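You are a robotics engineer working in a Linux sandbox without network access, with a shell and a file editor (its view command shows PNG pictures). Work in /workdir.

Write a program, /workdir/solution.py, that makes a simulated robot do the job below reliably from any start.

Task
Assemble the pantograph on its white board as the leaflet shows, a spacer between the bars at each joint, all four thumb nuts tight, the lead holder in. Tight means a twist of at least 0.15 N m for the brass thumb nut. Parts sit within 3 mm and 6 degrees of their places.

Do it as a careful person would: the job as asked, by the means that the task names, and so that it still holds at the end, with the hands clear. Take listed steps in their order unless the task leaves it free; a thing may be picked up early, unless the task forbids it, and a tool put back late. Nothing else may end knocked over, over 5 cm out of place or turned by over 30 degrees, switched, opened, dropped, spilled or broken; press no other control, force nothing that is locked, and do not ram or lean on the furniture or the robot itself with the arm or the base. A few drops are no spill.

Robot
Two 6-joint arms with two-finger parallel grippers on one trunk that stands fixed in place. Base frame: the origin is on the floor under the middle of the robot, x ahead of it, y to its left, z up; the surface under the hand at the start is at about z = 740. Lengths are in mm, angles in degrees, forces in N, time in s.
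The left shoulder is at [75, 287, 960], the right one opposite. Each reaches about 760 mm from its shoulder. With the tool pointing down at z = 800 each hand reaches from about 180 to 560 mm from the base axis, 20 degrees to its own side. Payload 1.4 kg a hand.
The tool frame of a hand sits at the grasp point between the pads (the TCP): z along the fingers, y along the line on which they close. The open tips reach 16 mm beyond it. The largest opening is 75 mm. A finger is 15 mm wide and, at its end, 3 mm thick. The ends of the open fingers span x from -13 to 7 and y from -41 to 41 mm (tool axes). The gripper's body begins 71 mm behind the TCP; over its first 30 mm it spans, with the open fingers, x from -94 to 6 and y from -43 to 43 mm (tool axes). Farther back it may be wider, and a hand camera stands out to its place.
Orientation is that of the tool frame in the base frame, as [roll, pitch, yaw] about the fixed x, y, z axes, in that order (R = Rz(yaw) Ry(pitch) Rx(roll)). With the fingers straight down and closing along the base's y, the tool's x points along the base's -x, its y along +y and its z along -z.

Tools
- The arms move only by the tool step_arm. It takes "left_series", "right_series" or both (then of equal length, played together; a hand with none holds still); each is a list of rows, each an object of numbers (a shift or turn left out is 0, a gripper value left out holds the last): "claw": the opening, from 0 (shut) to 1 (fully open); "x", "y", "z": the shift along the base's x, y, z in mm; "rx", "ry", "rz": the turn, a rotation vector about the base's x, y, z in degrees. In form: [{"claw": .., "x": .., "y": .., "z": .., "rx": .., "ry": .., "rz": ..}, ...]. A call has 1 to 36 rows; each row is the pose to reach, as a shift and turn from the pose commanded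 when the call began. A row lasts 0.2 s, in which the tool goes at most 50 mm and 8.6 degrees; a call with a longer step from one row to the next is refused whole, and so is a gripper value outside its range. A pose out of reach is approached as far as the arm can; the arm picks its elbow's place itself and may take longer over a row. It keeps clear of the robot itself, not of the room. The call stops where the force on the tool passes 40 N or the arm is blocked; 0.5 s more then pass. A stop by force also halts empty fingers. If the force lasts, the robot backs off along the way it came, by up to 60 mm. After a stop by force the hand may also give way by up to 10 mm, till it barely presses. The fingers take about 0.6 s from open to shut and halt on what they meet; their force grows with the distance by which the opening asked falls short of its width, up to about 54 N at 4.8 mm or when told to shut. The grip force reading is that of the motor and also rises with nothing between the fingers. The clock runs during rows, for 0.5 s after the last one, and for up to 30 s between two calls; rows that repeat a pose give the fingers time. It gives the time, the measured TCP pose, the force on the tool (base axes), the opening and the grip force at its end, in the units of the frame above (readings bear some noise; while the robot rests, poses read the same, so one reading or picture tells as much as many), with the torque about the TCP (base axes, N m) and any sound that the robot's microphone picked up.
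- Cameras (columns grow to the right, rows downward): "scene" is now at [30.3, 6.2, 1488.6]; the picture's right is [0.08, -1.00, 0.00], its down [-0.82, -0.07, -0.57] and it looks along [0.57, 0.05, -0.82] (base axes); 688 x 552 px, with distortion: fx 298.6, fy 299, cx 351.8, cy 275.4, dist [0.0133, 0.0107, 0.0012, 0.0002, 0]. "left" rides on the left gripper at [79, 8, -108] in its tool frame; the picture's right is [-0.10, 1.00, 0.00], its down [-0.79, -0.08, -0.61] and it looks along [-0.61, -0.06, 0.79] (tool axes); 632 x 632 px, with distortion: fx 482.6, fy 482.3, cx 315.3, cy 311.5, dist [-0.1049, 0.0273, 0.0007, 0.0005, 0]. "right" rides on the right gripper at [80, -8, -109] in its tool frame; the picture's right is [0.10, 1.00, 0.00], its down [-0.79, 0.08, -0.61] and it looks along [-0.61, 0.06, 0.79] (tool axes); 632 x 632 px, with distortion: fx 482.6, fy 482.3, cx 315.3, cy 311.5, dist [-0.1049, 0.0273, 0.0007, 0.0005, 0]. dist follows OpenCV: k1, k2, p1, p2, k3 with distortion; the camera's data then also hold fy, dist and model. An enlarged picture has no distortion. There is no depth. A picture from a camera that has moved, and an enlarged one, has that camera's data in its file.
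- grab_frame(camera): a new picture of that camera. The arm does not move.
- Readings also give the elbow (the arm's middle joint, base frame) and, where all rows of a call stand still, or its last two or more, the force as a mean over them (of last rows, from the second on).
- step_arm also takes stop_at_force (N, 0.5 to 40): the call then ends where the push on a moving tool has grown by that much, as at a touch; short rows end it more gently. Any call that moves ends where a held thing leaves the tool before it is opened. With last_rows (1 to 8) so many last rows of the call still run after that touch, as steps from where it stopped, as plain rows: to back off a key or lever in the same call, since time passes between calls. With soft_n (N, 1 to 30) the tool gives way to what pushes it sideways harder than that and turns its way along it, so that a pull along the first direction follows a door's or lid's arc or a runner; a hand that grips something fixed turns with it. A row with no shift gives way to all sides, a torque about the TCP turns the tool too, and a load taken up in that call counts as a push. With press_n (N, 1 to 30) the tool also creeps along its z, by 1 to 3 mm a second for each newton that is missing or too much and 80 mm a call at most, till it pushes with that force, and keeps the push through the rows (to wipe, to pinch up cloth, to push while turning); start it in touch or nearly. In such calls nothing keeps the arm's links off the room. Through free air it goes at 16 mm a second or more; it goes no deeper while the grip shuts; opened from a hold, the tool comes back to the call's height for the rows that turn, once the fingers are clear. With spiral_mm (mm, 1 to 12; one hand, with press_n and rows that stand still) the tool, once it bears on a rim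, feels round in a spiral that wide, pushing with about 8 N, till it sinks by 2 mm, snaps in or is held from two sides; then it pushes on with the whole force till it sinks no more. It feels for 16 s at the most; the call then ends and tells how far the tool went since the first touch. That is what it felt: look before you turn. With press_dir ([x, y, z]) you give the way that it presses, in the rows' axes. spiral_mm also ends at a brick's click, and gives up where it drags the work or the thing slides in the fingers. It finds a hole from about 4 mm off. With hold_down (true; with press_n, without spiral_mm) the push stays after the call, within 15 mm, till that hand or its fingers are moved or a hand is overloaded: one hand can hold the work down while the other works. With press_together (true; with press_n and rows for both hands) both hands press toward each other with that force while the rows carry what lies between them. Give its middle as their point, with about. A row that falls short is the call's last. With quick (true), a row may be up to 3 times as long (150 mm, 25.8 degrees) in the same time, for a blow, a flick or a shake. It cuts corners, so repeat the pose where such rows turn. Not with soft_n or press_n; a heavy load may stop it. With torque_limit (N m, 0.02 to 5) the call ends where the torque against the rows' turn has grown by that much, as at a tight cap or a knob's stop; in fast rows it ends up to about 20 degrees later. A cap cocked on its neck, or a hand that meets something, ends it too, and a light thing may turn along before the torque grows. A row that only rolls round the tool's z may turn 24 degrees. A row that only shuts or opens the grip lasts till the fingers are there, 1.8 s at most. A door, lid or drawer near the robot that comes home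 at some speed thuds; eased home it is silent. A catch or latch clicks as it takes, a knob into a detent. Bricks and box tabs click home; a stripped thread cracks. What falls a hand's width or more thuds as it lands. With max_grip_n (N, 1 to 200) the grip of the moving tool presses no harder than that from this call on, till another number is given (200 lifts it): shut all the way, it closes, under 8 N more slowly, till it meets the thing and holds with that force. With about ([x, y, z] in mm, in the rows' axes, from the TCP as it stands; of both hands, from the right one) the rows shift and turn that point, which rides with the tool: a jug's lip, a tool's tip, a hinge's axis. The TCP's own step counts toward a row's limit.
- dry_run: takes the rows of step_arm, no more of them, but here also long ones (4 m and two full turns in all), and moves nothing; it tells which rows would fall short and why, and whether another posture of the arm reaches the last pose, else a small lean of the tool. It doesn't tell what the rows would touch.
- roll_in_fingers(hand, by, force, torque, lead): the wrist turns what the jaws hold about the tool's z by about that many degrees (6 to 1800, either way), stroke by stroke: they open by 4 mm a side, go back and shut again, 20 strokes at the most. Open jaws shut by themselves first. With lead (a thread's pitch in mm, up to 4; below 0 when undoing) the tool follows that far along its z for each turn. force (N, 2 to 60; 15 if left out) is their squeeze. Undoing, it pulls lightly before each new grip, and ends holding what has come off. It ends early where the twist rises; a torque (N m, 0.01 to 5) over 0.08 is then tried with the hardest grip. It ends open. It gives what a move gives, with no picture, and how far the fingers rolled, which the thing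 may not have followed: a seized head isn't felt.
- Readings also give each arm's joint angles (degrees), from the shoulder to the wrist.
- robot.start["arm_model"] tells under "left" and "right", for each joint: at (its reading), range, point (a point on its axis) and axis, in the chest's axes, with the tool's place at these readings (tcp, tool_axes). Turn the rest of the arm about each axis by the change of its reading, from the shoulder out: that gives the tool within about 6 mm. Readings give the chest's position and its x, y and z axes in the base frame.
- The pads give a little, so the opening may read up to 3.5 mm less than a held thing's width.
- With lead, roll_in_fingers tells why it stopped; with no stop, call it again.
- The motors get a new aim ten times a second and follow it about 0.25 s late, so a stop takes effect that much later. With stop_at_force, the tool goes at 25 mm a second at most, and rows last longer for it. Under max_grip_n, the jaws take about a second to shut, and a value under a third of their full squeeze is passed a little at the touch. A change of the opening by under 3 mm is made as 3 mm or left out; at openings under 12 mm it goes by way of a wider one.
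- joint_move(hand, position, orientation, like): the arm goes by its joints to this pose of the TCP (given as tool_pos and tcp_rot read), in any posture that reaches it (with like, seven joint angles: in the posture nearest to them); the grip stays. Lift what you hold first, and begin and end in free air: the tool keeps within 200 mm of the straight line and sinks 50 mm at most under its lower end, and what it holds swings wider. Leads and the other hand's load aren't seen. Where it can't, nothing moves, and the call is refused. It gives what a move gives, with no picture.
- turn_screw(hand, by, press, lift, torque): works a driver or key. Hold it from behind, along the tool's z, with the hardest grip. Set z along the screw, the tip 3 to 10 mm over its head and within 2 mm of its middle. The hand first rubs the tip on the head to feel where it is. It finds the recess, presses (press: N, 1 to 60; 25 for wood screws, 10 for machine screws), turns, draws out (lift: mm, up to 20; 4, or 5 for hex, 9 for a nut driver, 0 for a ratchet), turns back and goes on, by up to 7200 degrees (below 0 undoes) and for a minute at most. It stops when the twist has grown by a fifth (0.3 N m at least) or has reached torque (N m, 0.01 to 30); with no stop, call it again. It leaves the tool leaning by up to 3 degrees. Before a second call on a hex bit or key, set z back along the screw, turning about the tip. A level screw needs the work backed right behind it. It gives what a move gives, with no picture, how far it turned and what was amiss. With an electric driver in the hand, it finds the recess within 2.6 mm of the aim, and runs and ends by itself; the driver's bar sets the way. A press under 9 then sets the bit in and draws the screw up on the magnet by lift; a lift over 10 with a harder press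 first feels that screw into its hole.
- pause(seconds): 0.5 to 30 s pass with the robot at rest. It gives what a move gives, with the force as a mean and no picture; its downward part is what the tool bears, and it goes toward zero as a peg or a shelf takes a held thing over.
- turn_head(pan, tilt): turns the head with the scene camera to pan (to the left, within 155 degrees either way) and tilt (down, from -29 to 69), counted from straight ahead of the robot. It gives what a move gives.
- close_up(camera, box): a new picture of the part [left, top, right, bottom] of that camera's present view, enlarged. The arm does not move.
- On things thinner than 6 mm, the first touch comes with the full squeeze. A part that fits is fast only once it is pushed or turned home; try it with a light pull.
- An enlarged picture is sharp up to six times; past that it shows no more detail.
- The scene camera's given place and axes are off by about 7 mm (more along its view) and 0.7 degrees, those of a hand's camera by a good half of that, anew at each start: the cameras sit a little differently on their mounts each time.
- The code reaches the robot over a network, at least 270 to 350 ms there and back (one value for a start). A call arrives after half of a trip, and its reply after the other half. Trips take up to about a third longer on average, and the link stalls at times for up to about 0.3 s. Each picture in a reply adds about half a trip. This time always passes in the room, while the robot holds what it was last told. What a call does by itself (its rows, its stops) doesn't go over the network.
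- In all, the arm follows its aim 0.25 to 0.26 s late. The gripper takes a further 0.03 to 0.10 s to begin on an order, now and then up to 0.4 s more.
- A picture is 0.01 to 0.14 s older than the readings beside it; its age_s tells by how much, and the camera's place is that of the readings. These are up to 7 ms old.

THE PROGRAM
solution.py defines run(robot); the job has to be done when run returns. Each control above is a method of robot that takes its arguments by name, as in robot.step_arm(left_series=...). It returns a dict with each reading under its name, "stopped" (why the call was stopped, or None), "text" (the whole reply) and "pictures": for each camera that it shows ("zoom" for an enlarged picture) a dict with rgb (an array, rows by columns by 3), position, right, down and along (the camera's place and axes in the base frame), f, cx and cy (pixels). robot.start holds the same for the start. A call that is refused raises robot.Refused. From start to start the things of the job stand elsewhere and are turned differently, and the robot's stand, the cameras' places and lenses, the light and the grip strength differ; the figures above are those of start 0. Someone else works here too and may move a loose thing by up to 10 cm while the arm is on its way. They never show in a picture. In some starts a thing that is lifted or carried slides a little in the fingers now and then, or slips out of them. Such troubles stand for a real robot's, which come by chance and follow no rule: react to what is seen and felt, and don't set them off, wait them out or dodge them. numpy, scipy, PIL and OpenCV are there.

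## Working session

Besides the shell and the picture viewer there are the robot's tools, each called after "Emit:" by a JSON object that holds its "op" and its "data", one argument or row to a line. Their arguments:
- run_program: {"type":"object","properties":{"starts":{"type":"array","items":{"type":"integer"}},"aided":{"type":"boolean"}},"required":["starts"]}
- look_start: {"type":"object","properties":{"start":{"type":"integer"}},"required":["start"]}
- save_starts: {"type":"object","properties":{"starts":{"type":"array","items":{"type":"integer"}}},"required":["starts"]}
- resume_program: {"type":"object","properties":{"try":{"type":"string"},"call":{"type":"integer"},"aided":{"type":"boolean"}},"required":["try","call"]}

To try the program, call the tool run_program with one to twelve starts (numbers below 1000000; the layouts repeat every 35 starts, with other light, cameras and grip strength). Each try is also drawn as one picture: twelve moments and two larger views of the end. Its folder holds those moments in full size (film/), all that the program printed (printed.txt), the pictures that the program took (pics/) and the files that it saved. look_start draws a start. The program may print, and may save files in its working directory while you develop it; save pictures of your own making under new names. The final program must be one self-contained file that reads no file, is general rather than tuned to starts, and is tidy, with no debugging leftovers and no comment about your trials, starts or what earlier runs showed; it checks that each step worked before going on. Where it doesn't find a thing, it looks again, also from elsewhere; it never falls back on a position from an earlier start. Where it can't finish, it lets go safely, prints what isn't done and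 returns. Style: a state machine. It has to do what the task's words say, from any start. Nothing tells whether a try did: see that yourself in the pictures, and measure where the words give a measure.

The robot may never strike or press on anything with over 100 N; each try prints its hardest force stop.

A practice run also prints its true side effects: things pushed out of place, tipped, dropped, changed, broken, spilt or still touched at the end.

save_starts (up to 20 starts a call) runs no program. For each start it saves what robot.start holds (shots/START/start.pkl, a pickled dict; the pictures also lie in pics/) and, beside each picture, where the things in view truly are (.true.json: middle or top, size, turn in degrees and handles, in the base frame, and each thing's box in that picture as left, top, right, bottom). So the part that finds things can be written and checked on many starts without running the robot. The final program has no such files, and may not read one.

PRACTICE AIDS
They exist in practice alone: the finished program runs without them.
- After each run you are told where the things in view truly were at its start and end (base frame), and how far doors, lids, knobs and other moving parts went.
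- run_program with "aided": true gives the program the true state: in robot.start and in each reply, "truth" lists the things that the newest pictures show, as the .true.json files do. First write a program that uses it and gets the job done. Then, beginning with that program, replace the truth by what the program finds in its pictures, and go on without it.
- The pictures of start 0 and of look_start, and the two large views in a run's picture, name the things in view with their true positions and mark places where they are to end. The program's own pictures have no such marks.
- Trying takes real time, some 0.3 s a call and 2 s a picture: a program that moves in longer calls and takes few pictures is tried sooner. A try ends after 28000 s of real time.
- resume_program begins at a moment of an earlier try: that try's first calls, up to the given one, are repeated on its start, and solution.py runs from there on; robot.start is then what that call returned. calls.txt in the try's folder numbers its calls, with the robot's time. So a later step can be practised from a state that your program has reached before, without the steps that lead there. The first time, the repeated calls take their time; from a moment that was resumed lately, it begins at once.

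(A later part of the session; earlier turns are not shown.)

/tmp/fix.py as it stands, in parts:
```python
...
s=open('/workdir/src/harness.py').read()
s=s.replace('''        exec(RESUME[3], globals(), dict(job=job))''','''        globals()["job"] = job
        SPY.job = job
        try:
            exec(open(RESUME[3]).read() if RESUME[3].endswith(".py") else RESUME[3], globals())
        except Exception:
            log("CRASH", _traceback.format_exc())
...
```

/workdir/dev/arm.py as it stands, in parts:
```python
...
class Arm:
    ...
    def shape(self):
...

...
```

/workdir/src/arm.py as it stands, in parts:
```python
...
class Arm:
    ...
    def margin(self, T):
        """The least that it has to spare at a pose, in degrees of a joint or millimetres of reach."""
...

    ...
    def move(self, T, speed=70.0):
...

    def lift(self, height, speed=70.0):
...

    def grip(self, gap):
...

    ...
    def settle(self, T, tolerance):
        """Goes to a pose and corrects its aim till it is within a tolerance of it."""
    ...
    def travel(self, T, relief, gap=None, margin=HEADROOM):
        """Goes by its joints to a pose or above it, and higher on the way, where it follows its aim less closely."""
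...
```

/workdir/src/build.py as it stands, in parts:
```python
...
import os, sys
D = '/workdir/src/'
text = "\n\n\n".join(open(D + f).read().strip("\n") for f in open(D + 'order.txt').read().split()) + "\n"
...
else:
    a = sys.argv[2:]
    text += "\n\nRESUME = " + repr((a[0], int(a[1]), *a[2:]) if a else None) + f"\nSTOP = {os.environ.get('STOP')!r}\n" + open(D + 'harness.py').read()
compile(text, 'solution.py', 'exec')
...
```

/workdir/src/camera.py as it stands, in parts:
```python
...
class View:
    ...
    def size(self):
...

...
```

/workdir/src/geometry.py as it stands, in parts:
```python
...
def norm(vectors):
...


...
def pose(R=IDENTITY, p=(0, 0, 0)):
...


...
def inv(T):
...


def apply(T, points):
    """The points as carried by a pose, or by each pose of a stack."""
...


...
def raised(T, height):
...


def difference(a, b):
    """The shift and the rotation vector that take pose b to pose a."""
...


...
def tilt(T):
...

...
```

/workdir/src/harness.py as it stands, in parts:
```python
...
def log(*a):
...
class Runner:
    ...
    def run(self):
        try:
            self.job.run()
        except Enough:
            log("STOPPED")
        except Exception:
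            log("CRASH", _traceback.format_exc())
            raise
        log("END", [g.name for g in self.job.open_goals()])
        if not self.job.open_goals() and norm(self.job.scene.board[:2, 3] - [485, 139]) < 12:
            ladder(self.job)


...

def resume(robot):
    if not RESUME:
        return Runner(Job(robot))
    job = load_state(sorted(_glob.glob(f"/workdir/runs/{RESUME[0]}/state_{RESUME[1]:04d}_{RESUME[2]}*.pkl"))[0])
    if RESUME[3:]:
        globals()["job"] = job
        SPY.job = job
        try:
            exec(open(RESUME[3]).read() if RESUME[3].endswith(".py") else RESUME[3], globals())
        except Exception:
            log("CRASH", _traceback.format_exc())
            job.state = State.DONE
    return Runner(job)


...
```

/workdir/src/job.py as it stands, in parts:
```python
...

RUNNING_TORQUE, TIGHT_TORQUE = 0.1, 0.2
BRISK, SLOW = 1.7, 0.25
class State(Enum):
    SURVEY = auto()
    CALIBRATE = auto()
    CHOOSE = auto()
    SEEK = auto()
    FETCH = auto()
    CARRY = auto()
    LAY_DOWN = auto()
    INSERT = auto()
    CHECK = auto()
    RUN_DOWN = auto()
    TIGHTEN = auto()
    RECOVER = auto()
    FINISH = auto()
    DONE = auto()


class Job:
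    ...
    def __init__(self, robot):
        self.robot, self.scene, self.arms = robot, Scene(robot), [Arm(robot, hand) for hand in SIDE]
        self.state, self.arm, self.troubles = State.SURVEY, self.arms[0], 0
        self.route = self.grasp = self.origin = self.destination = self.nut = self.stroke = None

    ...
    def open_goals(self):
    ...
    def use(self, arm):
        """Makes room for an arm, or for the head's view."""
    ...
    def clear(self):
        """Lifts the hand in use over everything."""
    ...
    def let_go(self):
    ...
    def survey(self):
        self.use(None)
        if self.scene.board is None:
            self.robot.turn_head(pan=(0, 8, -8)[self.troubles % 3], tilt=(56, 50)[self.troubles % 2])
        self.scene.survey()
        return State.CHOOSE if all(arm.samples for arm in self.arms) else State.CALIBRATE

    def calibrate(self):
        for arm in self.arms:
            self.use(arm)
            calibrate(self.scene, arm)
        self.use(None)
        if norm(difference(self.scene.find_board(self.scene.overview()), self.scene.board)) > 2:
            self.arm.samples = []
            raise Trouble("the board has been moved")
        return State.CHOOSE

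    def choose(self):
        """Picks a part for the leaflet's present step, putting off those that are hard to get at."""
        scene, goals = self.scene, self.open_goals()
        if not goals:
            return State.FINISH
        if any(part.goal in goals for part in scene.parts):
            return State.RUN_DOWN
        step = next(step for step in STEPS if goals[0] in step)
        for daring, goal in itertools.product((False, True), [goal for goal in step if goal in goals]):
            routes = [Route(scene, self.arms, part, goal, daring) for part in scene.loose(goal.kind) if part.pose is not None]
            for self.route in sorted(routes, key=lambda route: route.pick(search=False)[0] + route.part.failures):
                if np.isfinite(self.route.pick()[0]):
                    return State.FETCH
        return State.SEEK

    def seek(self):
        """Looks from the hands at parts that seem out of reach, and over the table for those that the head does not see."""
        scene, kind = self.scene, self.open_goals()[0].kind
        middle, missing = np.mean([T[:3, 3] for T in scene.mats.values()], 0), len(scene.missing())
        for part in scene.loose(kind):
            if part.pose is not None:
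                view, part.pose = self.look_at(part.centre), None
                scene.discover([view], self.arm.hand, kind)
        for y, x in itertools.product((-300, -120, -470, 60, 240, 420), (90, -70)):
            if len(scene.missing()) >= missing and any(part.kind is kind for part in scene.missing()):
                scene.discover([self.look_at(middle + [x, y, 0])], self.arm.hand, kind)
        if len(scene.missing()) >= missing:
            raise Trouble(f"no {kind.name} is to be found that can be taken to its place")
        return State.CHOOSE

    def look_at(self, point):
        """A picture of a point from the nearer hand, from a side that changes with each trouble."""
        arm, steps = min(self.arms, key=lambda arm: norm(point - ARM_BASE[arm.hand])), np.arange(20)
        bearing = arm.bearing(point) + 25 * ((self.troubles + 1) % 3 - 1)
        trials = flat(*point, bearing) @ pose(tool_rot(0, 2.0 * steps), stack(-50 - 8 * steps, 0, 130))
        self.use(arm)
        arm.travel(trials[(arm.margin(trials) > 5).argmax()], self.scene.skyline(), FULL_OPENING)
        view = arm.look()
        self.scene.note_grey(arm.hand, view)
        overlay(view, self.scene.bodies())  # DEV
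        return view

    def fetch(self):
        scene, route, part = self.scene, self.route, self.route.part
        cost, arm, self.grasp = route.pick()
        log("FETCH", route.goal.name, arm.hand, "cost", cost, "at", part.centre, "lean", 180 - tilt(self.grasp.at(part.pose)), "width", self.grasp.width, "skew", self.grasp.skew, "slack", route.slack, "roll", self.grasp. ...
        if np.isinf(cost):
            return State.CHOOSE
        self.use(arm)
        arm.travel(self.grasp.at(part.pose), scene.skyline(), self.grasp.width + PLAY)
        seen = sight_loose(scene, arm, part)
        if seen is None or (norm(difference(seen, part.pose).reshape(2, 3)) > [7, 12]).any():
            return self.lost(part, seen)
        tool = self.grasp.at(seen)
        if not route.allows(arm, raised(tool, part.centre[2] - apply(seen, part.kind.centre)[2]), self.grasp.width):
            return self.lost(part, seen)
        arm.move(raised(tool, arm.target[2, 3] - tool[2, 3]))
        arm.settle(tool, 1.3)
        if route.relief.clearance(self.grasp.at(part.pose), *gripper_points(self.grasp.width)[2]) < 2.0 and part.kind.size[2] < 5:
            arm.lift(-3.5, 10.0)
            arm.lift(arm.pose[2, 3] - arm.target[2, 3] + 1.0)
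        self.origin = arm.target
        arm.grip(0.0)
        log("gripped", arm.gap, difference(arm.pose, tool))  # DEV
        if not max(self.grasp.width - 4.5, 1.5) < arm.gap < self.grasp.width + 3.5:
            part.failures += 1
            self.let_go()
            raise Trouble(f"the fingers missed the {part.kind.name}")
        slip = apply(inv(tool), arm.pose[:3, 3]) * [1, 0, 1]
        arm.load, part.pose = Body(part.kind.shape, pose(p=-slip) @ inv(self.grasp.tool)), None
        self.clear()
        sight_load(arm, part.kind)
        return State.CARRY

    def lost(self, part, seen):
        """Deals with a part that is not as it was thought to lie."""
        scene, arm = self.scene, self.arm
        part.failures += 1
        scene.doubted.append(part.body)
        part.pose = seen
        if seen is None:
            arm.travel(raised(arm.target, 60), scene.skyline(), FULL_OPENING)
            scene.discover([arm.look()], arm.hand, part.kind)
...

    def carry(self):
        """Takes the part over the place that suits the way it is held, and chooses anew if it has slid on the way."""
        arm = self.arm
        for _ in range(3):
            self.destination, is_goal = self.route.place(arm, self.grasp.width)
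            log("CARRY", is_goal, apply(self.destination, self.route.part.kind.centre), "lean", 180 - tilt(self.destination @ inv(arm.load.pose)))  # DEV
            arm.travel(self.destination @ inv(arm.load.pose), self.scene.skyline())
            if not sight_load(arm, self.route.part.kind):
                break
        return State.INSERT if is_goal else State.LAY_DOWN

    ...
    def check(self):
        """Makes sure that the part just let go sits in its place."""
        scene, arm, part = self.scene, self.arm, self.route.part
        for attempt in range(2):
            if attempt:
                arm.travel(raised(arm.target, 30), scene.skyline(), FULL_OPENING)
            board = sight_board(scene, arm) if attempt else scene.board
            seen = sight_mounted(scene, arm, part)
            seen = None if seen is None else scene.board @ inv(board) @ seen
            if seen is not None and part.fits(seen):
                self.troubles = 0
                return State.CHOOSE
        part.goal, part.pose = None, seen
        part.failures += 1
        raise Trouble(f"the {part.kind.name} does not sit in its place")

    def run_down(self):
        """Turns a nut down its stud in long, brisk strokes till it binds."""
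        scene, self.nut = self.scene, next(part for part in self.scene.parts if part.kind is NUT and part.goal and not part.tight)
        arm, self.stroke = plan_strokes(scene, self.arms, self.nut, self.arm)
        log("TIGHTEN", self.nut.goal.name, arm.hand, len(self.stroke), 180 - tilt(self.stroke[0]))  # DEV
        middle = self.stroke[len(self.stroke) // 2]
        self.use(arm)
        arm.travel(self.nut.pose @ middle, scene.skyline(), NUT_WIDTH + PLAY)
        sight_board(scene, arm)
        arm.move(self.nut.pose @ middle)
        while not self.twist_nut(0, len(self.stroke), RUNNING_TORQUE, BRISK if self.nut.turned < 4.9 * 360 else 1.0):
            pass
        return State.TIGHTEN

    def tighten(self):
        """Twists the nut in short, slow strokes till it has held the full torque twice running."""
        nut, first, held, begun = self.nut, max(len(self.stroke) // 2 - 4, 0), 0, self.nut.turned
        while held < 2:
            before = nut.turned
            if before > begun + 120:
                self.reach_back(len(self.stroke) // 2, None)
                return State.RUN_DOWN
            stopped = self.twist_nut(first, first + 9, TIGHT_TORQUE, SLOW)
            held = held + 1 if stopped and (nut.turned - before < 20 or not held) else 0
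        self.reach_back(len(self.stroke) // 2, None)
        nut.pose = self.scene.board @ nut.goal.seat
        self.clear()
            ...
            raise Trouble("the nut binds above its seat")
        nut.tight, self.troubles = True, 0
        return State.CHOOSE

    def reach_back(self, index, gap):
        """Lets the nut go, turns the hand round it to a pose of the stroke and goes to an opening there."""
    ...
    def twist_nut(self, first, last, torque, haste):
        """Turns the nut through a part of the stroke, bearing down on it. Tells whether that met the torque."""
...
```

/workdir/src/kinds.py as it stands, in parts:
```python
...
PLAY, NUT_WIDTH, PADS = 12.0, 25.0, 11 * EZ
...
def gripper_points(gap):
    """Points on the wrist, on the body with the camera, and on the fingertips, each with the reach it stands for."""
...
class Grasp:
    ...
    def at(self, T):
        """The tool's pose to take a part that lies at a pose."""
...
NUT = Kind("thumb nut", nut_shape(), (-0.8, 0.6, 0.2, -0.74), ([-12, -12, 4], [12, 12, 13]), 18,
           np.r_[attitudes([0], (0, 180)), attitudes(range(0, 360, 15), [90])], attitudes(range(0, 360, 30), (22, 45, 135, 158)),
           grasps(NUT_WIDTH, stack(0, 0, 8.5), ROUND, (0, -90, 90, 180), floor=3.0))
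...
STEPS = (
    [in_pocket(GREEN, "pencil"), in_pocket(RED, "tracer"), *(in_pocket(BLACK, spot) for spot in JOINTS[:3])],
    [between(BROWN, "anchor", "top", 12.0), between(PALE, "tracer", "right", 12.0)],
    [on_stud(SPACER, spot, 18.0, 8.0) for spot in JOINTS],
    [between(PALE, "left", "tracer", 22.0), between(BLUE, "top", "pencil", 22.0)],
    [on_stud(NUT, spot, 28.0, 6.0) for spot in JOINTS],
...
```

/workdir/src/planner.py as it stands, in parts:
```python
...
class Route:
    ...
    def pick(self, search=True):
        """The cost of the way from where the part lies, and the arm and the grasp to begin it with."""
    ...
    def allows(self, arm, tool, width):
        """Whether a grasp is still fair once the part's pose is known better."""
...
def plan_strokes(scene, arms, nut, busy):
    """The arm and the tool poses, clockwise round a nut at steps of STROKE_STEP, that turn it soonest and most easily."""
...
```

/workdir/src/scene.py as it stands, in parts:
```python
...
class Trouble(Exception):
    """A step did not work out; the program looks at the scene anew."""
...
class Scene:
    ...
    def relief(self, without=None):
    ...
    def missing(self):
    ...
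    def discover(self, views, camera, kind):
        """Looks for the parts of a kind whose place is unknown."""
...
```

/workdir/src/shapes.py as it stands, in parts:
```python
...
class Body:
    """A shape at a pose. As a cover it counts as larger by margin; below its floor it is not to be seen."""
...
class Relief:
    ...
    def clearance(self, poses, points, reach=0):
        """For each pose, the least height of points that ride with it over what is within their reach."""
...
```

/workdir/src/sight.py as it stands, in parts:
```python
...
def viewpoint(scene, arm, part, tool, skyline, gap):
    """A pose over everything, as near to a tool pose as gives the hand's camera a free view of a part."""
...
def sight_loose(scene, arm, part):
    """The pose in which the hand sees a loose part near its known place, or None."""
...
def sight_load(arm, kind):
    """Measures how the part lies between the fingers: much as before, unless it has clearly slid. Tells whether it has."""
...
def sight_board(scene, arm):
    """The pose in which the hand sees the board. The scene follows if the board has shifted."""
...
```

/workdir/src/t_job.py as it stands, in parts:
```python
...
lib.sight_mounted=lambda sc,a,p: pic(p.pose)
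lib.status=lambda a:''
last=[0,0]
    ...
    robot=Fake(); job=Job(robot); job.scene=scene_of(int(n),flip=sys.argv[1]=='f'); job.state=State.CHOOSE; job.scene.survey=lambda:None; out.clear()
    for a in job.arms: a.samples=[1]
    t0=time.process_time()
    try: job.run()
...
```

```bash
cd /workdir; python3 - <<'E'
def sub(f, a, b, n=1):
    p='/workdir/src/'+f; s=open(p).read()
    assert s.count(a)>=1, (f,a)
    assert n==0 or s.count(a)==n, (f,a,s.count(a))
    open(p,'w').write(s.replace(a,b))
def between(f,a,b,new):
    p='/workdir/src/'+f; s=open(p).read()
    i=s.index(a); j=s.index(b,i)
    open(p,'w').write(s[:i]+new+s[j:])
J='job.py'
sub(J,'RUNNING_TORQUE, TIGHT_TORQUE = 0.1, 0.2','RUNNING_TORQUE, TIGHT_TORQUE = 0.18, 0.28')
sub(J,'''    RUN_DOWN = auto()
''','''    REACH_NUT = auto()
    RUN_DOWN = auto()
''')
sub(J,'''        self.state, self.arm, self.troubles = State.SURVEY, self.arms[0], 0
''','''        self.state, self.arm, self.is_calibrated = State.SURVEY, self.arms[0], False
        self.troubles, self.fewest_open = 0, math.inf
''')
sub(J,'return State.CHOOSE if all(arm.samples for arm in self.arms) else State.CALIBRATE','return State.CHOOSE if self.is_calibrated else State.CALIBRATE')
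sub(J,'''            self.arm.samples = []
            raise Trouble("the board has been moved")
''','''            raise Trouble("the board has been moved")
        self.is_calibrated = True
''')
between(J,'    def choose(self):','        for daring, goal in','''    def choose(self):
        """Picks a part for the leaflet's present step, putting off those that are hard to get at.

        Before bars go on, a new survey shows whether the blocks under them are still in their pockets.
        """
        scene, goals = self.scene, self.open_goals()
        if not goals:
            return State.FINISH
        step = next(step for step in STEPS if goals[0] in step)
        if len(goals) < self.fewest_open:
            self.troubles, self.fewest_open = 0, len(goals)
            if step[0].kind.long and all(goal in goals for goal in step):
                return State.SURVEY
        if any(part.goal in goals for part in scene.parts):
            return State.REACH_NUT
''')
sub(J,'''            if part.pose is not None:
                view, part.pose = self.look_at(part.centre), None
                scene.discover([view], self.arm.hand, kind)
''','''            if part.pose is not None:
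                self.look_for(part)
''')
sub(J,'''        if len(scene.missing()) >= missing:
            raise Trouble(f"no''','''        if len(scene.missing()) >= missing:
            scene.doubted = []
            raise Trouble(f"no''')
sub(J,'''    def look_at(self, point):''','''    def look_for(self, part):
        """Finds a part anew from above, round where it was thought to be."""
        view, believed, part.pose = self.look_at(part.centre), part.body, None
        self.scene.discover([view], self.arm.hand, part.kind)
        self.scene.doubted += [believed] * (part.pose is None)

    def look_at(self, point):''')
between(J,'    def fetch(self):','    def carry(self):','''    def fetch(self):
        """Takes a close look at the part and picks it up, unless it lies otherwise than was thought."""
        scene, route, part = self.scene, self.route, self.route.part
        cost, arm, self.grasp = route.pick()
        log("FETCH", route.goal.name, arm.hand, "cost", cost, "at", part.centre, "lean", 180 - tilt(self.grasp.at(part.pose)), "width", self.grasp.width, "skew", self.grasp.skew, "slack", route.slack, "roll", self.grasp.at(part.pose)[2, 1], "margin", arm.margin(self.grasp.at(part.pose)))  # DEV
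        if np.isinf(cost):
            return State.CHOOSE
        self.use(arm)
        believed, skyline, gap = part.pose, scene.skyline(), self.grasp.width + PLAY
        arm.travel(viewpoint(scene, arm, part, self.grasp.at(believed), skyline, gap), skyline, gap)
        seen = sight_loose(scene, arm, part)
        if seen is None:
            self.look_for(part)
            return self.think_again(part)
        hovering = route.relief.clearance(seen, part.kind.shape.skin)
        part.pose, tool = raised(seen, -hovering * (abs(hovering) < 4)), self.grasp.at(seen)
        has_moved = (norm(difference(part.pose, believed).reshape(2, 3)) > [8, 12]).any()
        if has_moved or not route.allows(arm, self.grasp.at(part.pose), self.grasp.width):
            return self.think_again(part)
        arm.travel(tool, skyline)
        arm.settle(tool, 1.3)
        if route.relief.clearance(self.grasp.at(part.pose), *gripper_points(self.grasp.width)[2]) < 2.0 and part.kind.size[2] < 5:
            arm.lift(-3.0, 10.0)
        self.origin = arm.target
        arm.grip(0.0)
        log("gripped", arm.gap, difference(arm.pose, tool))  # DEV
        if not max(self.grasp.width - 4.5, 1.5) < arm.gap < self.grasp.width + 3.5:
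            part.failures += 1
            self.let_go()
            raise Trouble(f"the fingers missed the {part.kind.name}")
        slip = apply(inv(tool), arm.pose[:3, 3]) * [1, 0, 1]
        arm.load, part.pose = Body(part.kind.shape, pose(p=-slip) @ inv(self.grasp.tool)), None
        self.clear()
        sight_load(arm, part.kind)
        return State.CARRY

    def think_again(self, part):
        part.failures += 1
        if part.pose is None or part.failures % 4 == 0:
            raise Trouble(f"the {part.kind.name} is not where it was")
        return State.CHOOSE

''')
sub(J,'''                self.troubles = 0
                return State.CHOOSE
''','''                return State.CHOOSE
''')
between(J,'    def run_down(self):','    def tighten(self):','''    def reach_nut(self):
        """Brings the open fingers round the nut that is not yet tight."""
        scene, self.nut = self.scene, next(part for part in self.scene.parts if part.kind is NUT and part.goal and not part.tight)
        for _ in range(2):
            arm, self.stroke = plan_strokes(scene, self.arms, self.nut, self.arm)
            log("TIGHTEN", self.nut.goal.name, arm.hand, len(self.stroke), 180 - tilt(self.stroke[0]), arm.margin(self.nut.pose @ self.stroke).min())  # DEV
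            middle = self.stroke[len(self.stroke) // 2]
            self.use(arm)
            arm.travel(self.nut.pose @ middle, scene.skyline(), NUT_WIDTH + PLAY)
            sight_board(scene, arm)
            if arm.margin(self.nut.pose @ self.stroke).min() > 3:
                break
        arm.move(self.nut.pose @ middle)
        return State.RUN_DOWN

    def run_down(self):
        """Turns the nut down its stud in long, brisk strokes till it binds."""
        while not self.twist_nut(0, len(self.stroke), RUNNING_TORQUE, BRISK if self.nut.turned < 4.9 * 360 else 1.0):
            pass
        return State.TIGHTEN

''')
sub(J,'''                self.reach_back(len(self.stroke) // 2, None)
                return State.RUN_DOWN
''','''                return State.RUN_DOWN
''')
sub(J,'        nut.tight, self.troubles = True, 0\n','        nut.tight = True\n')
H='harness.py'
between(H,'        if not self.job.open_goals() and','def resume(','\n\n')
sub('t_job.py',"    for a in job.arms: a.samples=[1]\n","    job.is_calibrated=True\n")
sub('t_job.py',"lib.status=","lib.viewpoint=lambda sc,a,p,t,s,g: t\nlib.status=")
sub('t_job.py',"""f"{a[1].split()[0][:3]}{a[4]:.0f}{a[2][0].upper()}{a[8]:.0f}w{a[10]:.0f}\"""","""f"{a[1].split()[0][:3]}{a[4]:.0f}{a[2][0].upper()}{a[8]:.0f}w{a[10]:.0f}m{a[18]:.0f}\"""")
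sub('t_job.py',"""p{a[4]:.0f}\"""","""p{a[4]:.0f}m{a[5]:.0f}\"""")
E
python3 src/build.py dev; nproc; sed -n 1,30p src/t_plan.py; ls /tmp/scene*.pkl | wc -l
```

```text
2130 lines
2
import sys; sys.path.insert(0,'/workdir/src')
import lib
from lib import *
lib.log=lambda *a:None
class R: start=pickle.load(open('/workdir/shots/0/start.pkl','rb'))
NAMES={'long brown bar':BROWN,'short pale bar':PALE,'long blue bar':BLUE,'black pivot':BLACK,'white spacer':SPACER,'red tracer pivot':RED,'green pencil socket':GREEN,'orange lead holder':HOLDER,'brass thumb nut':NUT}
def scene_of(n,flip=0,seed=0):
    sc=Scene(None); rng=np.random.default_rng(seed+n)
    if os.path.exists(f'/tmp/scene{n}.pkl') and not seed:
        sc.board,m,sc.leaflet,sc.front,ps=pickle.load(open(f'/tmp/scene{n}.pkl','rb'))
        sc.mats={RACK:m[0],STANDS:m[1]}
        for p,T in zip(sc.parts,ps): p.pose=T
        return sc
    L=layout(n); g=lambda nm:[t for t in L if t['name']==nm]
    b=g('pantograph board')[0]; br=g('long brown bar')[0]['centre']
    sc.board=flat(*b['centre'][:2],BOARD_TOP,b['yaw']+90)
    sc.mats={RACK:flat(br[0],br[1]+30,MAT_TOP),STANDS:flat(br[0],br[1]-590,MAT_TOP)}
    sc.leaflet=flat(br[0]+200,br[1]-285,TABLE); sc.front=br[0]-197
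    for nm,k in NAMES.items():
        ps=sc.loose(k)
        if k is NUT:
            for p,y in zip(ps,(90,35,-20,-75)): p.pose=sc.mats[STANDS]@flat(-105,y,0)
            continue
        if k is SPACER:
            for p,y in zip(ps,(90,35,-20,-75)): p.pose=sc.mats[STANDS]@flat(-25,y,8)
            continue
        for p,t in zip(ps,g(nm)):
            s=k.shape.skin; c=(s.min(0)+s.max(0))/2
            Rm=turn(2,t['yaw']+(180*flip if k is BLUE else 0)) if t['tilt']<3 else turn(2,rng.uniform(0,360))@turn(1,90)
            p.pose=pose(Rm,np.array(t['centre'])-Rm@c)
24
```

```bash
cd /workdir; ls; ls src; wc -l src/*.py | tail -40; nproc
```

```text
cases
dev
exp
old
pics
runs
shots
solution.py
src
start0
arm.py
build.py
camera.py
geometry.py
harness.py
job.py
kinds.py
lib.py
order.txt
ovs.py
parts.py
planner.py
scene.py
shapes.py
sight.py
st_elbow.py
st_insert.py
t_board.py
t_far.py
t_hard.py
t_job.py
t_load.py
t_mount.py
t_plan.py
t_scenes.py
t_survey.py
t_view.py
   205 src/arm.py
    12 src/build.py
   196 src/camera.py
   177 src/geometry.py
   152 src/harness.py
   358 src/job.py
   205 src/kinds.py
    41 src/lib.py
    13 src/ovs.py
    94 src/parts.py
   129 src/planner.py
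   302 src/scene.py
   167 src/shapes.py
   123 src/sight.py
    31 src/st_elbow.py
    30 src/st_insert.py
    17 src/t_board.py
    18 src/t_far.py
    25 src/t_hard.py
    54 src/t_job.py
    18 src/t_load.py
    13 src/t_mount.py
    63 src/t_plan.py
    22 src/t_scenes.py
    27 src/t_survey.py
    16 src/t_view.py
  2508 total
2
```

```bash
cd /workdir; cat src/job.py
```

```text
# ---------------------------------------------------------------- the job

RUNNING_TORQUE, TIGHT_TORQUE = 0.18, 0.28
BRISK, SLOW = 1.7, 0.25


class State(Enum):
    SURVEY = auto()
    CALIBRATE = auto()
    CHOOSE = auto()
    SEEK = auto()
    FETCH = auto()
    CARRY = auto()
    LAY_DOWN = auto()
    INSERT = auto()
    CHECK = auto()
    REACH_NUT = auto()
    RUN_DOWN = auto()
    TIGHTEN = auto()
    RECOVER = auto()
    FINISH = auto()
    DONE = auto()


class Job:
    """The state machine. Each state is the method of its name, which returns the next state."""

    PATIENCE, HOVER = 14, 3.0
    NUDGES = ((0, 0), (0, 0), (1.2, 0), (-1.2, 0), (0, 1), (0, -1), (2.3, 0), (-2.3, 0), (1.2, 1), (-1.2, -1), (1.2, -1), (-1.2, 1))

    def __init__(self, robot):
        self.robot, self.scene, self.arms = robot, Scene(robot), [Arm(robot, hand) for hand in SIDE]
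        self.state, self.arm, self.is_calibrated = State.SURVEY, self.arms[0], False
        self.troubles, self.fewest_open = 0, math.inf
        self.route = self.grasp = self.origin = self.destination = self.nut = self.stroke = None

    def run(self):
        while self.state is not State.DONE:
            checkpoint(self)  # DEV
            try:
                self.state = getattr(self, self.state.name.lower())()
            except (Trouble, self.robot.Refused) as trouble:
                print(f"{self.state.name.lower()}: {trouble}")
                log("TROUBLE", self.state.name, trouble)  # DEV
                self.troubles += 1
                self.state = State.RECOVER if self.troubles < self.PATIENCE + 3 else State.DONE
        for goal in self.open_goals():
            print(f"not done: {goal.name}")

    def open_goals(self):
        done = [part.goal for part in self.scene.parts if part.kind is not NUT or part.tight]
        return [goal for goal in GOALS if goal not in done]

    def use(self, arm):
        """Makes room for an arm, or for the head's view."""
        for other in self.arms:
            if other is not arm:
                other.park(self.scene.skyline())
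        self.arm = arm or self.arm

    def clear(self):
        """Lifts the hand in use over everything."""
        self.arm.travel(self.arm.target, self.scene.skyline())

    def let_go(self):
        self.arm.load = None
        self.arm.grip(self.grasp.width + PLAY)

    # The states.

    def survey(self):
        self.use(None)
        if self.scene.board is None:
            self.robot.turn_head(pan=(0, 8, -8)[self.troubles % 3], tilt=(56, 50)[self.troubles % 2])
        self.scene.survey()
        return State.CHOOSE if self.is_calibrated else State.CALIBRATE

    def calibrate(self):
        for arm in self.arms:
            self.use(arm)
            calibrate(self.scene, arm)
        self.use(None)
        if norm(difference(self.scene.find_board(self.scene.overview()), self.scene.board)) > 2:
            raise Trouble("the board has been moved")
        self.is_calibrated = True
        return State.CHOOSE

    def choose(self):
        """Picks a part for the leaflet's present step, putting off those that are hard to get at.

        Before bars go on, a new survey shows whether the blocks under them are still in their pockets.
        """
        scene, goals = self.scene, self.open_goals()
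        if not goals:
            return State.FINISH
        step = next(step for step in STEPS if goals[0] in step)
        if len(goals) < self.fewest_open:
            self.troubles, self.fewest_open = 0, len(goals)
            if step[0].kind.long and all(goal in goals for goal in step):
                return State.SURVEY
        if any(part.goal in goals for part in scene.parts):
            return State.REACH_NUT
        for daring, goal in itertools.product((False, True), [goal for goal in step if goal in goals]):
            routes = [Route(scene, self.arms, part, goal, daring) for part in scene.loose(goal.kind) if part.pose is not None]
            for self.route in sorted(routes, key=lambda route: route.pick(search=False)[0] + route.part.failures):
                if np.isfinite(self.route.pick()[0]):
                    return State.FETCH
        return State.SEEK

    def seek(self):
        """Looks from the hands at parts that seem out of reach, and over the table for those that the head does not see."""
        scene, kind = self.scene, self.open_goals()[0].kind
        middle, missing = np.mean([T[:3, 3] for T in scene.mats.values()], 0), len(scene.missing())
        for part in scene.loose(kind):
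            if part.pose is not None:
                self.look_for(part)
        for y, x in itertools.product((-300, -120, -470, 60, 240, 420), (90, -70)):
            if len(scene.missing()) >= missing and any(part.kind is kind for part in scene.missing()):
                scene.discover([self.look_at(middle + [x, y, 0])], self.arm.hand, kind)
        if len(scene.missing()) >= missing:
            scene.doubted = []
            raise Trouble(f"no {kind.name} is to be found that can be taken to its place")
        return State.CHOOSE

    def look_for(self, part):
        """Finds a part anew from above, round where it was thought to be."""
        view, believed, part.pose = self.look_at(part.centre), part.body, None
        self.scene.discover([view], self.arm.hand, part.kind)
        self.scene.doubted += [believed] * (part.pose is None)

    def look_at(self, point):
        """A picture of a point from the nearer hand, from a side that changes with each trouble."""
        arm, steps = min(self.arms, key=lambda arm: norm(point - ARM_BASE[arm.hand])), np.arange(20)
        bearing = arm.bearing(point) + 25 * ((self.troubles + 1) % 3 - 1)
        trials = flat(*point, bearing) @ pose(tool_rot(0, 2.0 * steps), stack(-50 - 8 * steps, 0, 130))
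        self.use(arm)
        arm.travel(trials[(arm.margin(trials) > 5).argmax()], self.scene.skyline(), FULL_OPENING)
        view = arm.look()
        self.scene.note_grey(arm.hand, view)
        overlay(view, self.scene.bodies())  # DEV
        return view

    def fetch(self):
        """Takes a close look at the part and picks it up, unless it lies otherwise than was thought."""
        scene, route, part = self.scene, self.route, self.route.part
        cost, arm, self.grasp = route.pick()
        log("FETCH", route.goal.name, arm.hand, "cost", cost, "at", part.centre, "lean", 180 - tilt(self.grasp.at(part.pose)), "width", self.grasp.width, "skew", self.grasp.skew, "slack", route.slack, "roll", self.grasp.at(part.pose)[2, 1], "margin", arm.margin(self.grasp.at(part.pose)))  # DEV
        if np.isinf(cost):
            return State.CHOOSE
        self.use(arm)
        believed, skyline, gap = part.pose, scene.skyline(), self.grasp.width + PLAY
        arm.travel(viewpoint(scene, arm, part, self.grasp.at(believed), skyline, gap), skyline, gap)
        seen = sight_loose(scene, arm, part)
        if seen is None:
            self.look_for(part)
            return self.think_again(part)
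        hovering = route.relief.clearance(seen, part.kind.shape.skin)
        part.pose, tool = raised(seen, -hovering * (abs(hovering) < 4)), self.grasp.at(seen)
        has_moved = (norm(difference(part.pose, believed).reshape(2, 3)) > [8, 12]).any()
        if has_moved or not route.allows(arm, self.grasp.at(part.pose), self.grasp.width):
            return self.think_again(part)
        arm.travel(tool, skyline)
        arm.settle(tool, 1.3)
        if route.relief.clearance(self.grasp.at(part.pose), *gripper_points(self.grasp.width)[2]) < 2.0 and part.kind.size[2] < 5:
            arm.lift(-3.0, 10.0)
        self.origin = arm.target
        arm.grip(0.0)
        log("gripped", arm.gap, difference(arm.pose, tool))  # DEV
        if not max(self.grasp.width - 4.5, 1.5) < arm.gap < self.grasp.width + 3.5:
            part.failures += 1
            self.let_go()
            raise Trouble(f"the fingers missed the {part.kind.name}")
        slip = apply(inv(tool), arm.pose[:3, 3]) * [1, 0, 1]
        arm.load, part.pose = Body(part.kind.shape, pose(p=-slip) @ inv(self.grasp.tool)), None
        self.clear()
        sight_load(arm, part.kind)
        return State.CARRY

    def think_again(self, part):
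        part.failures += 1
        if part.pose is None or part.failures % 4 == 0:
            raise Trouble(f"the {part.kind.name} is not where it was")
        return State.CHOOSE

    def carry(self):
        """Takes the part over the place that suits the way it is held, and chooses anew if it has slid on the way."""
        arm = self.arm
        for _ in range(3):
            self.destination, is_goal = self.route.place(arm, self.grasp.width)
            log("CARRY", is_goal, apply(self.destination, self.route.part.kind.centre), "lean", 180 - tilt(self.destination @ inv(arm.load.pose)))  # DEV
            arm.travel(self.destination @ inv(arm.load.pose), self.scene.skyline())
            if not sight_load(arm, self.route.part.kind):
                break
        return State.INSERT if is_goal else State.LAY_DOWN

    def lay_down(self):
        arm, tool = self.arm, self.destination @ inv(self.arm.load.pose)
        arm.move(raised(tool, arm.target[2, 3] - tool[2, 3]))
        arm.move(raised(tool, 6.0))
        arm.lift(-9.0, 15.0)
        arm.relax()
        self.let_go()
        self.route.part.pose = self.destination
        self.clear()
        return State.FETCH

    def insert(self):
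        """Lowers the part onto its seat; where it meets something, it backs off, looks and tries beside."""
        scene, arm, goal, part = self.scene, self.arm, self.route.goal, self.route.part
        place, edge = raised(inv(scene.board) @ self.destination, -goal.drop), goal.depth
        with contextlib.suppress(Dropped):
            for nudge in self.NUDGES:
                edge = self.sink(self.line_up(place, nudge, edge), edge)
                if edge is None:
                    break
                sight_load(arm, goal.kind)
            else:
                part.failures += 1
                raise Trouble(f"the {goal.kind.name} does not go in")
            arm.lift(-goal.press, 15.0)
            log("  pressed", difference(arm.carried.pose, scene.board @ place), status(arm))  # DEV
            arm.relax()
        self.let_go()
        part.pose, part.goal = raised(scene.board @ goal.seat, goal.drop * (goal.kind is NUT)), goal
        self.clear()
        return State.CHECK

    def line_up(self, place, nudge, edge):
        """Holds the part just above an edge, by what the camera shows. Returns the seat's pose as last seen."""
        arm, goal = self.arm, self.route.goal
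        leeway = 2.5 if edge < goal.depth - 3 else np.inf
        for look in range(6):
            seat = sight_board(self.scene, arm) @ place
            wanted = shifted(seat, turn(2, arm.bearing(seat[:3, 3])) @ [*nudge, edge + self.HOVER])
            miss = apply(arm.carried.pose, goal.kind.ends) - apply(wanted, goal.kind.ends)
            log("  line", nudge, edge, miss.round(1).tolist(), difference(arm.carried.pose, wanted)[3:])  # DEV
            if norm(miss[:, :2]).max() < 0.6 + 0.1 * look and np.abs(miss[:, 2]).max() < 1.5:
                break
            change = difference(wanted, arm.carried.pose) * min(1.0, leeway / norm(miss).max()) * (0.85 if look else 1.0)
            arm.approach(displaced(arm.target @ arm.load.pose, change) @ inv(arm.load.pose))
        return seat

    def sink(self, seat, edge):
        """Lowers the part past an edge in steps. Returns the height at which it meets something, or None."""
        arm, goal, height = self.arm, self.route.goal, edge + self.HOVER
        for lower in np.linspace(edge, goal.drop, math.ceil((edge - goal.drop) / 8) + 1)[1:]:
            arm.lift(lower - height, 15.0)
            if goal.kind.long:
                sight_load(arm, goal.kind)
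            reached, height = (apply(arm.carried.pose, goal.kind.ends) - apply(seat, goal.kind.ends))[:, 2].max(), lower
            log("  step", lower, "over", reached - lower, "off", difference(arm.carried.pose, seat), status(arm))  # DEV
            if reached > lower + 3.2:
                arm.lift(reached + self.HOVER - lower)
                return min(reached, goal.depth)
        return None

    def check(self):
        """Makes sure that the part just let go sits in its place."""
        scene, arm, part = self.scene, self.arm, self.route.part
        for attempt in range(2):
            if attempt:
                arm.travel(raised(arm.target, 30), scene.skyline(), FULL_OPENING)
            board = sight_board(scene, arm) if attempt else scene.board
            seen = sight_mounted(scene, arm, part)
            seen = None if seen is None else scene.board @ inv(board) @ seen
            if seen is not None and part.fits(seen):
                return State.CHOOSE
        part.goal, part.pose = None, seen
        part.failures += 1
        raise Trouble(f"the {part.kind.name} does not sit in its place")

    def reach_nut(self):
        """Brings the open fingers round the nut that is not yet tight."""
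        scene, self.nut = self.scene, next(part for part in self.scene.parts if part.kind is NUT and part.goal and not part.tight)
        for _ in range(2):
            arm, self.stroke = plan_strokes(scene, self.arms, self.nut, self.arm)
            log("TIGHTEN", self.nut.goal.name, arm.hand, len(self.stroke), 180 - tilt(self.stroke[0]), arm.margin(self.nut.pose @ self.stroke).min())  # DEV
            middle = self.stroke[len(self.stroke) // 2]
            self.use(arm)
            arm.travel(self.nut.pose @ middle, scene.skyline(), NUT_WIDTH + PLAY)
            sight_board(scene, arm)
            if arm.margin(self.nut.pose @ self.stroke).min() > 3:
                break
        arm.move(self.nut.pose @ middle)
        return State.RUN_DOWN

    def run_down(self):
        """Turns the nut down its stud in long, brisk strokes till it binds."""
        while not self.twist_nut(0, len(self.stroke), RUNNING_TORQUE, BRISK if self.nut.turned < 4.9 * 360 else 1.0):
            pass
        return State.TIGHTEN

    def tighten(self):
        """Twists the nut in short, slow strokes till it has held the full torque twice running."""
        nut, first, held, begun = self.nut, max(len(self.stroke) // 2 - 4, 0), 0, self.nut.turned
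        while held < 2:
            before = nut.turned
            if before > begun + 120:
                return State.RUN_DOWN
            stopped = self.twist_nut(first, first + 9, TIGHT_TORQUE, SLOW)
            held = held + 1 if stopped and (nut.turned - before < 20 or not held) else 0
        self.reach_back(len(self.stroke) // 2, None)
        nut.pose = self.scene.board @ nut.goal.seat
        self.clear()
        seen = sight_mounted(self.scene, self.arm, nut)
        if seen is None or not nut.fits(seen):
            raise Trouble("the nut binds above its seat")
        nut.tight = True
        return State.CHOOSE

    def reach_back(self, index, gap):
        """Lets the nut go, turns the hand round it to a pose of the stroke and goes to an opening there."""
        arm, tools = self.arm, self.nut.pose @ self.stroke
        at = norm(difference(tools, arm.pose)[:, 3:]).argmin()
        here = pose(arm.pose[:3, :3], tools[at, :3, 3])
        path = np.r_[here[None], tools[np.linspace(at, index, abs(at - index) + 1).round().astype(int)]]
        opened = [here, *eased(path, arm.paces(path) / BRISK), path[-1]]
        arm.play([here, *opened, path[-1]], [None, *[NUT_WIDTH + PLAY - 2] * len(opened), gap], quick=True)

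    def twist_nut(self, first, last, torque, haste):
        """Turns the nut through a part of the stroke, bearing down on it. Tells whether that met the torque."""
        arm, nut = self.arm, self.nut
        if nut.turned > 360 * (nut.goal.drop + 3):
            nut.turned -= 360
            raise Trouble("the nut turns without binding")
        self.reach_back(first, 0.0)
        if abs(arm.gap - NUT_WIDTH + 1.5) > 3:
            raise Trouble("the fingers missed the nut")
        start, path = arm.pose, raised(nut.pose, -5.0) @ self.stroke[first:last]
        stopped = arm.play([path[0], *eased(path, arm.paces(path) / haste)], torque_limit=torque, quick=haste > 1)
        nut.turned += (20 - heading((arm.pose @ inv(start))[:3, 0])) % 360 - 20
        nut.pose = raised(self.scene.board @ nut.goal.seat, max(nut.goal.drop - nut.turned / 360, 0.0))
        log("  stroke", nut.turned, stopped, status(arm), difference(arm.pose, arm.target))  # DEV
        return stopped

    def recover(self):
        """Frees the hand, putting back what it still holds, and then looks at the scene anew."""
        arm = self.arm
        if arm.load and arm.gap > 1.5:
            self.clear()
            arm.travel(self.origin, self.scene.skyline())
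            arm.move(self.origin, 40.0)
        if arm.load:
            self.let_go()
        elif arm.gap < NUT_WIDTH + 3 and not arm.parked:
            arm.relax()
            arm.grip(arm.gap + PLAY)
        return State.SURVEY if self.troubles < self.PATIENCE else State.FINISH

    def finish(self):
        self.use(None)
        return State.DONE


def run(robot):
    robot = spy(robot)  # DEV
    return resume(robot).run()  # DEV
    Job(robot).run()
```

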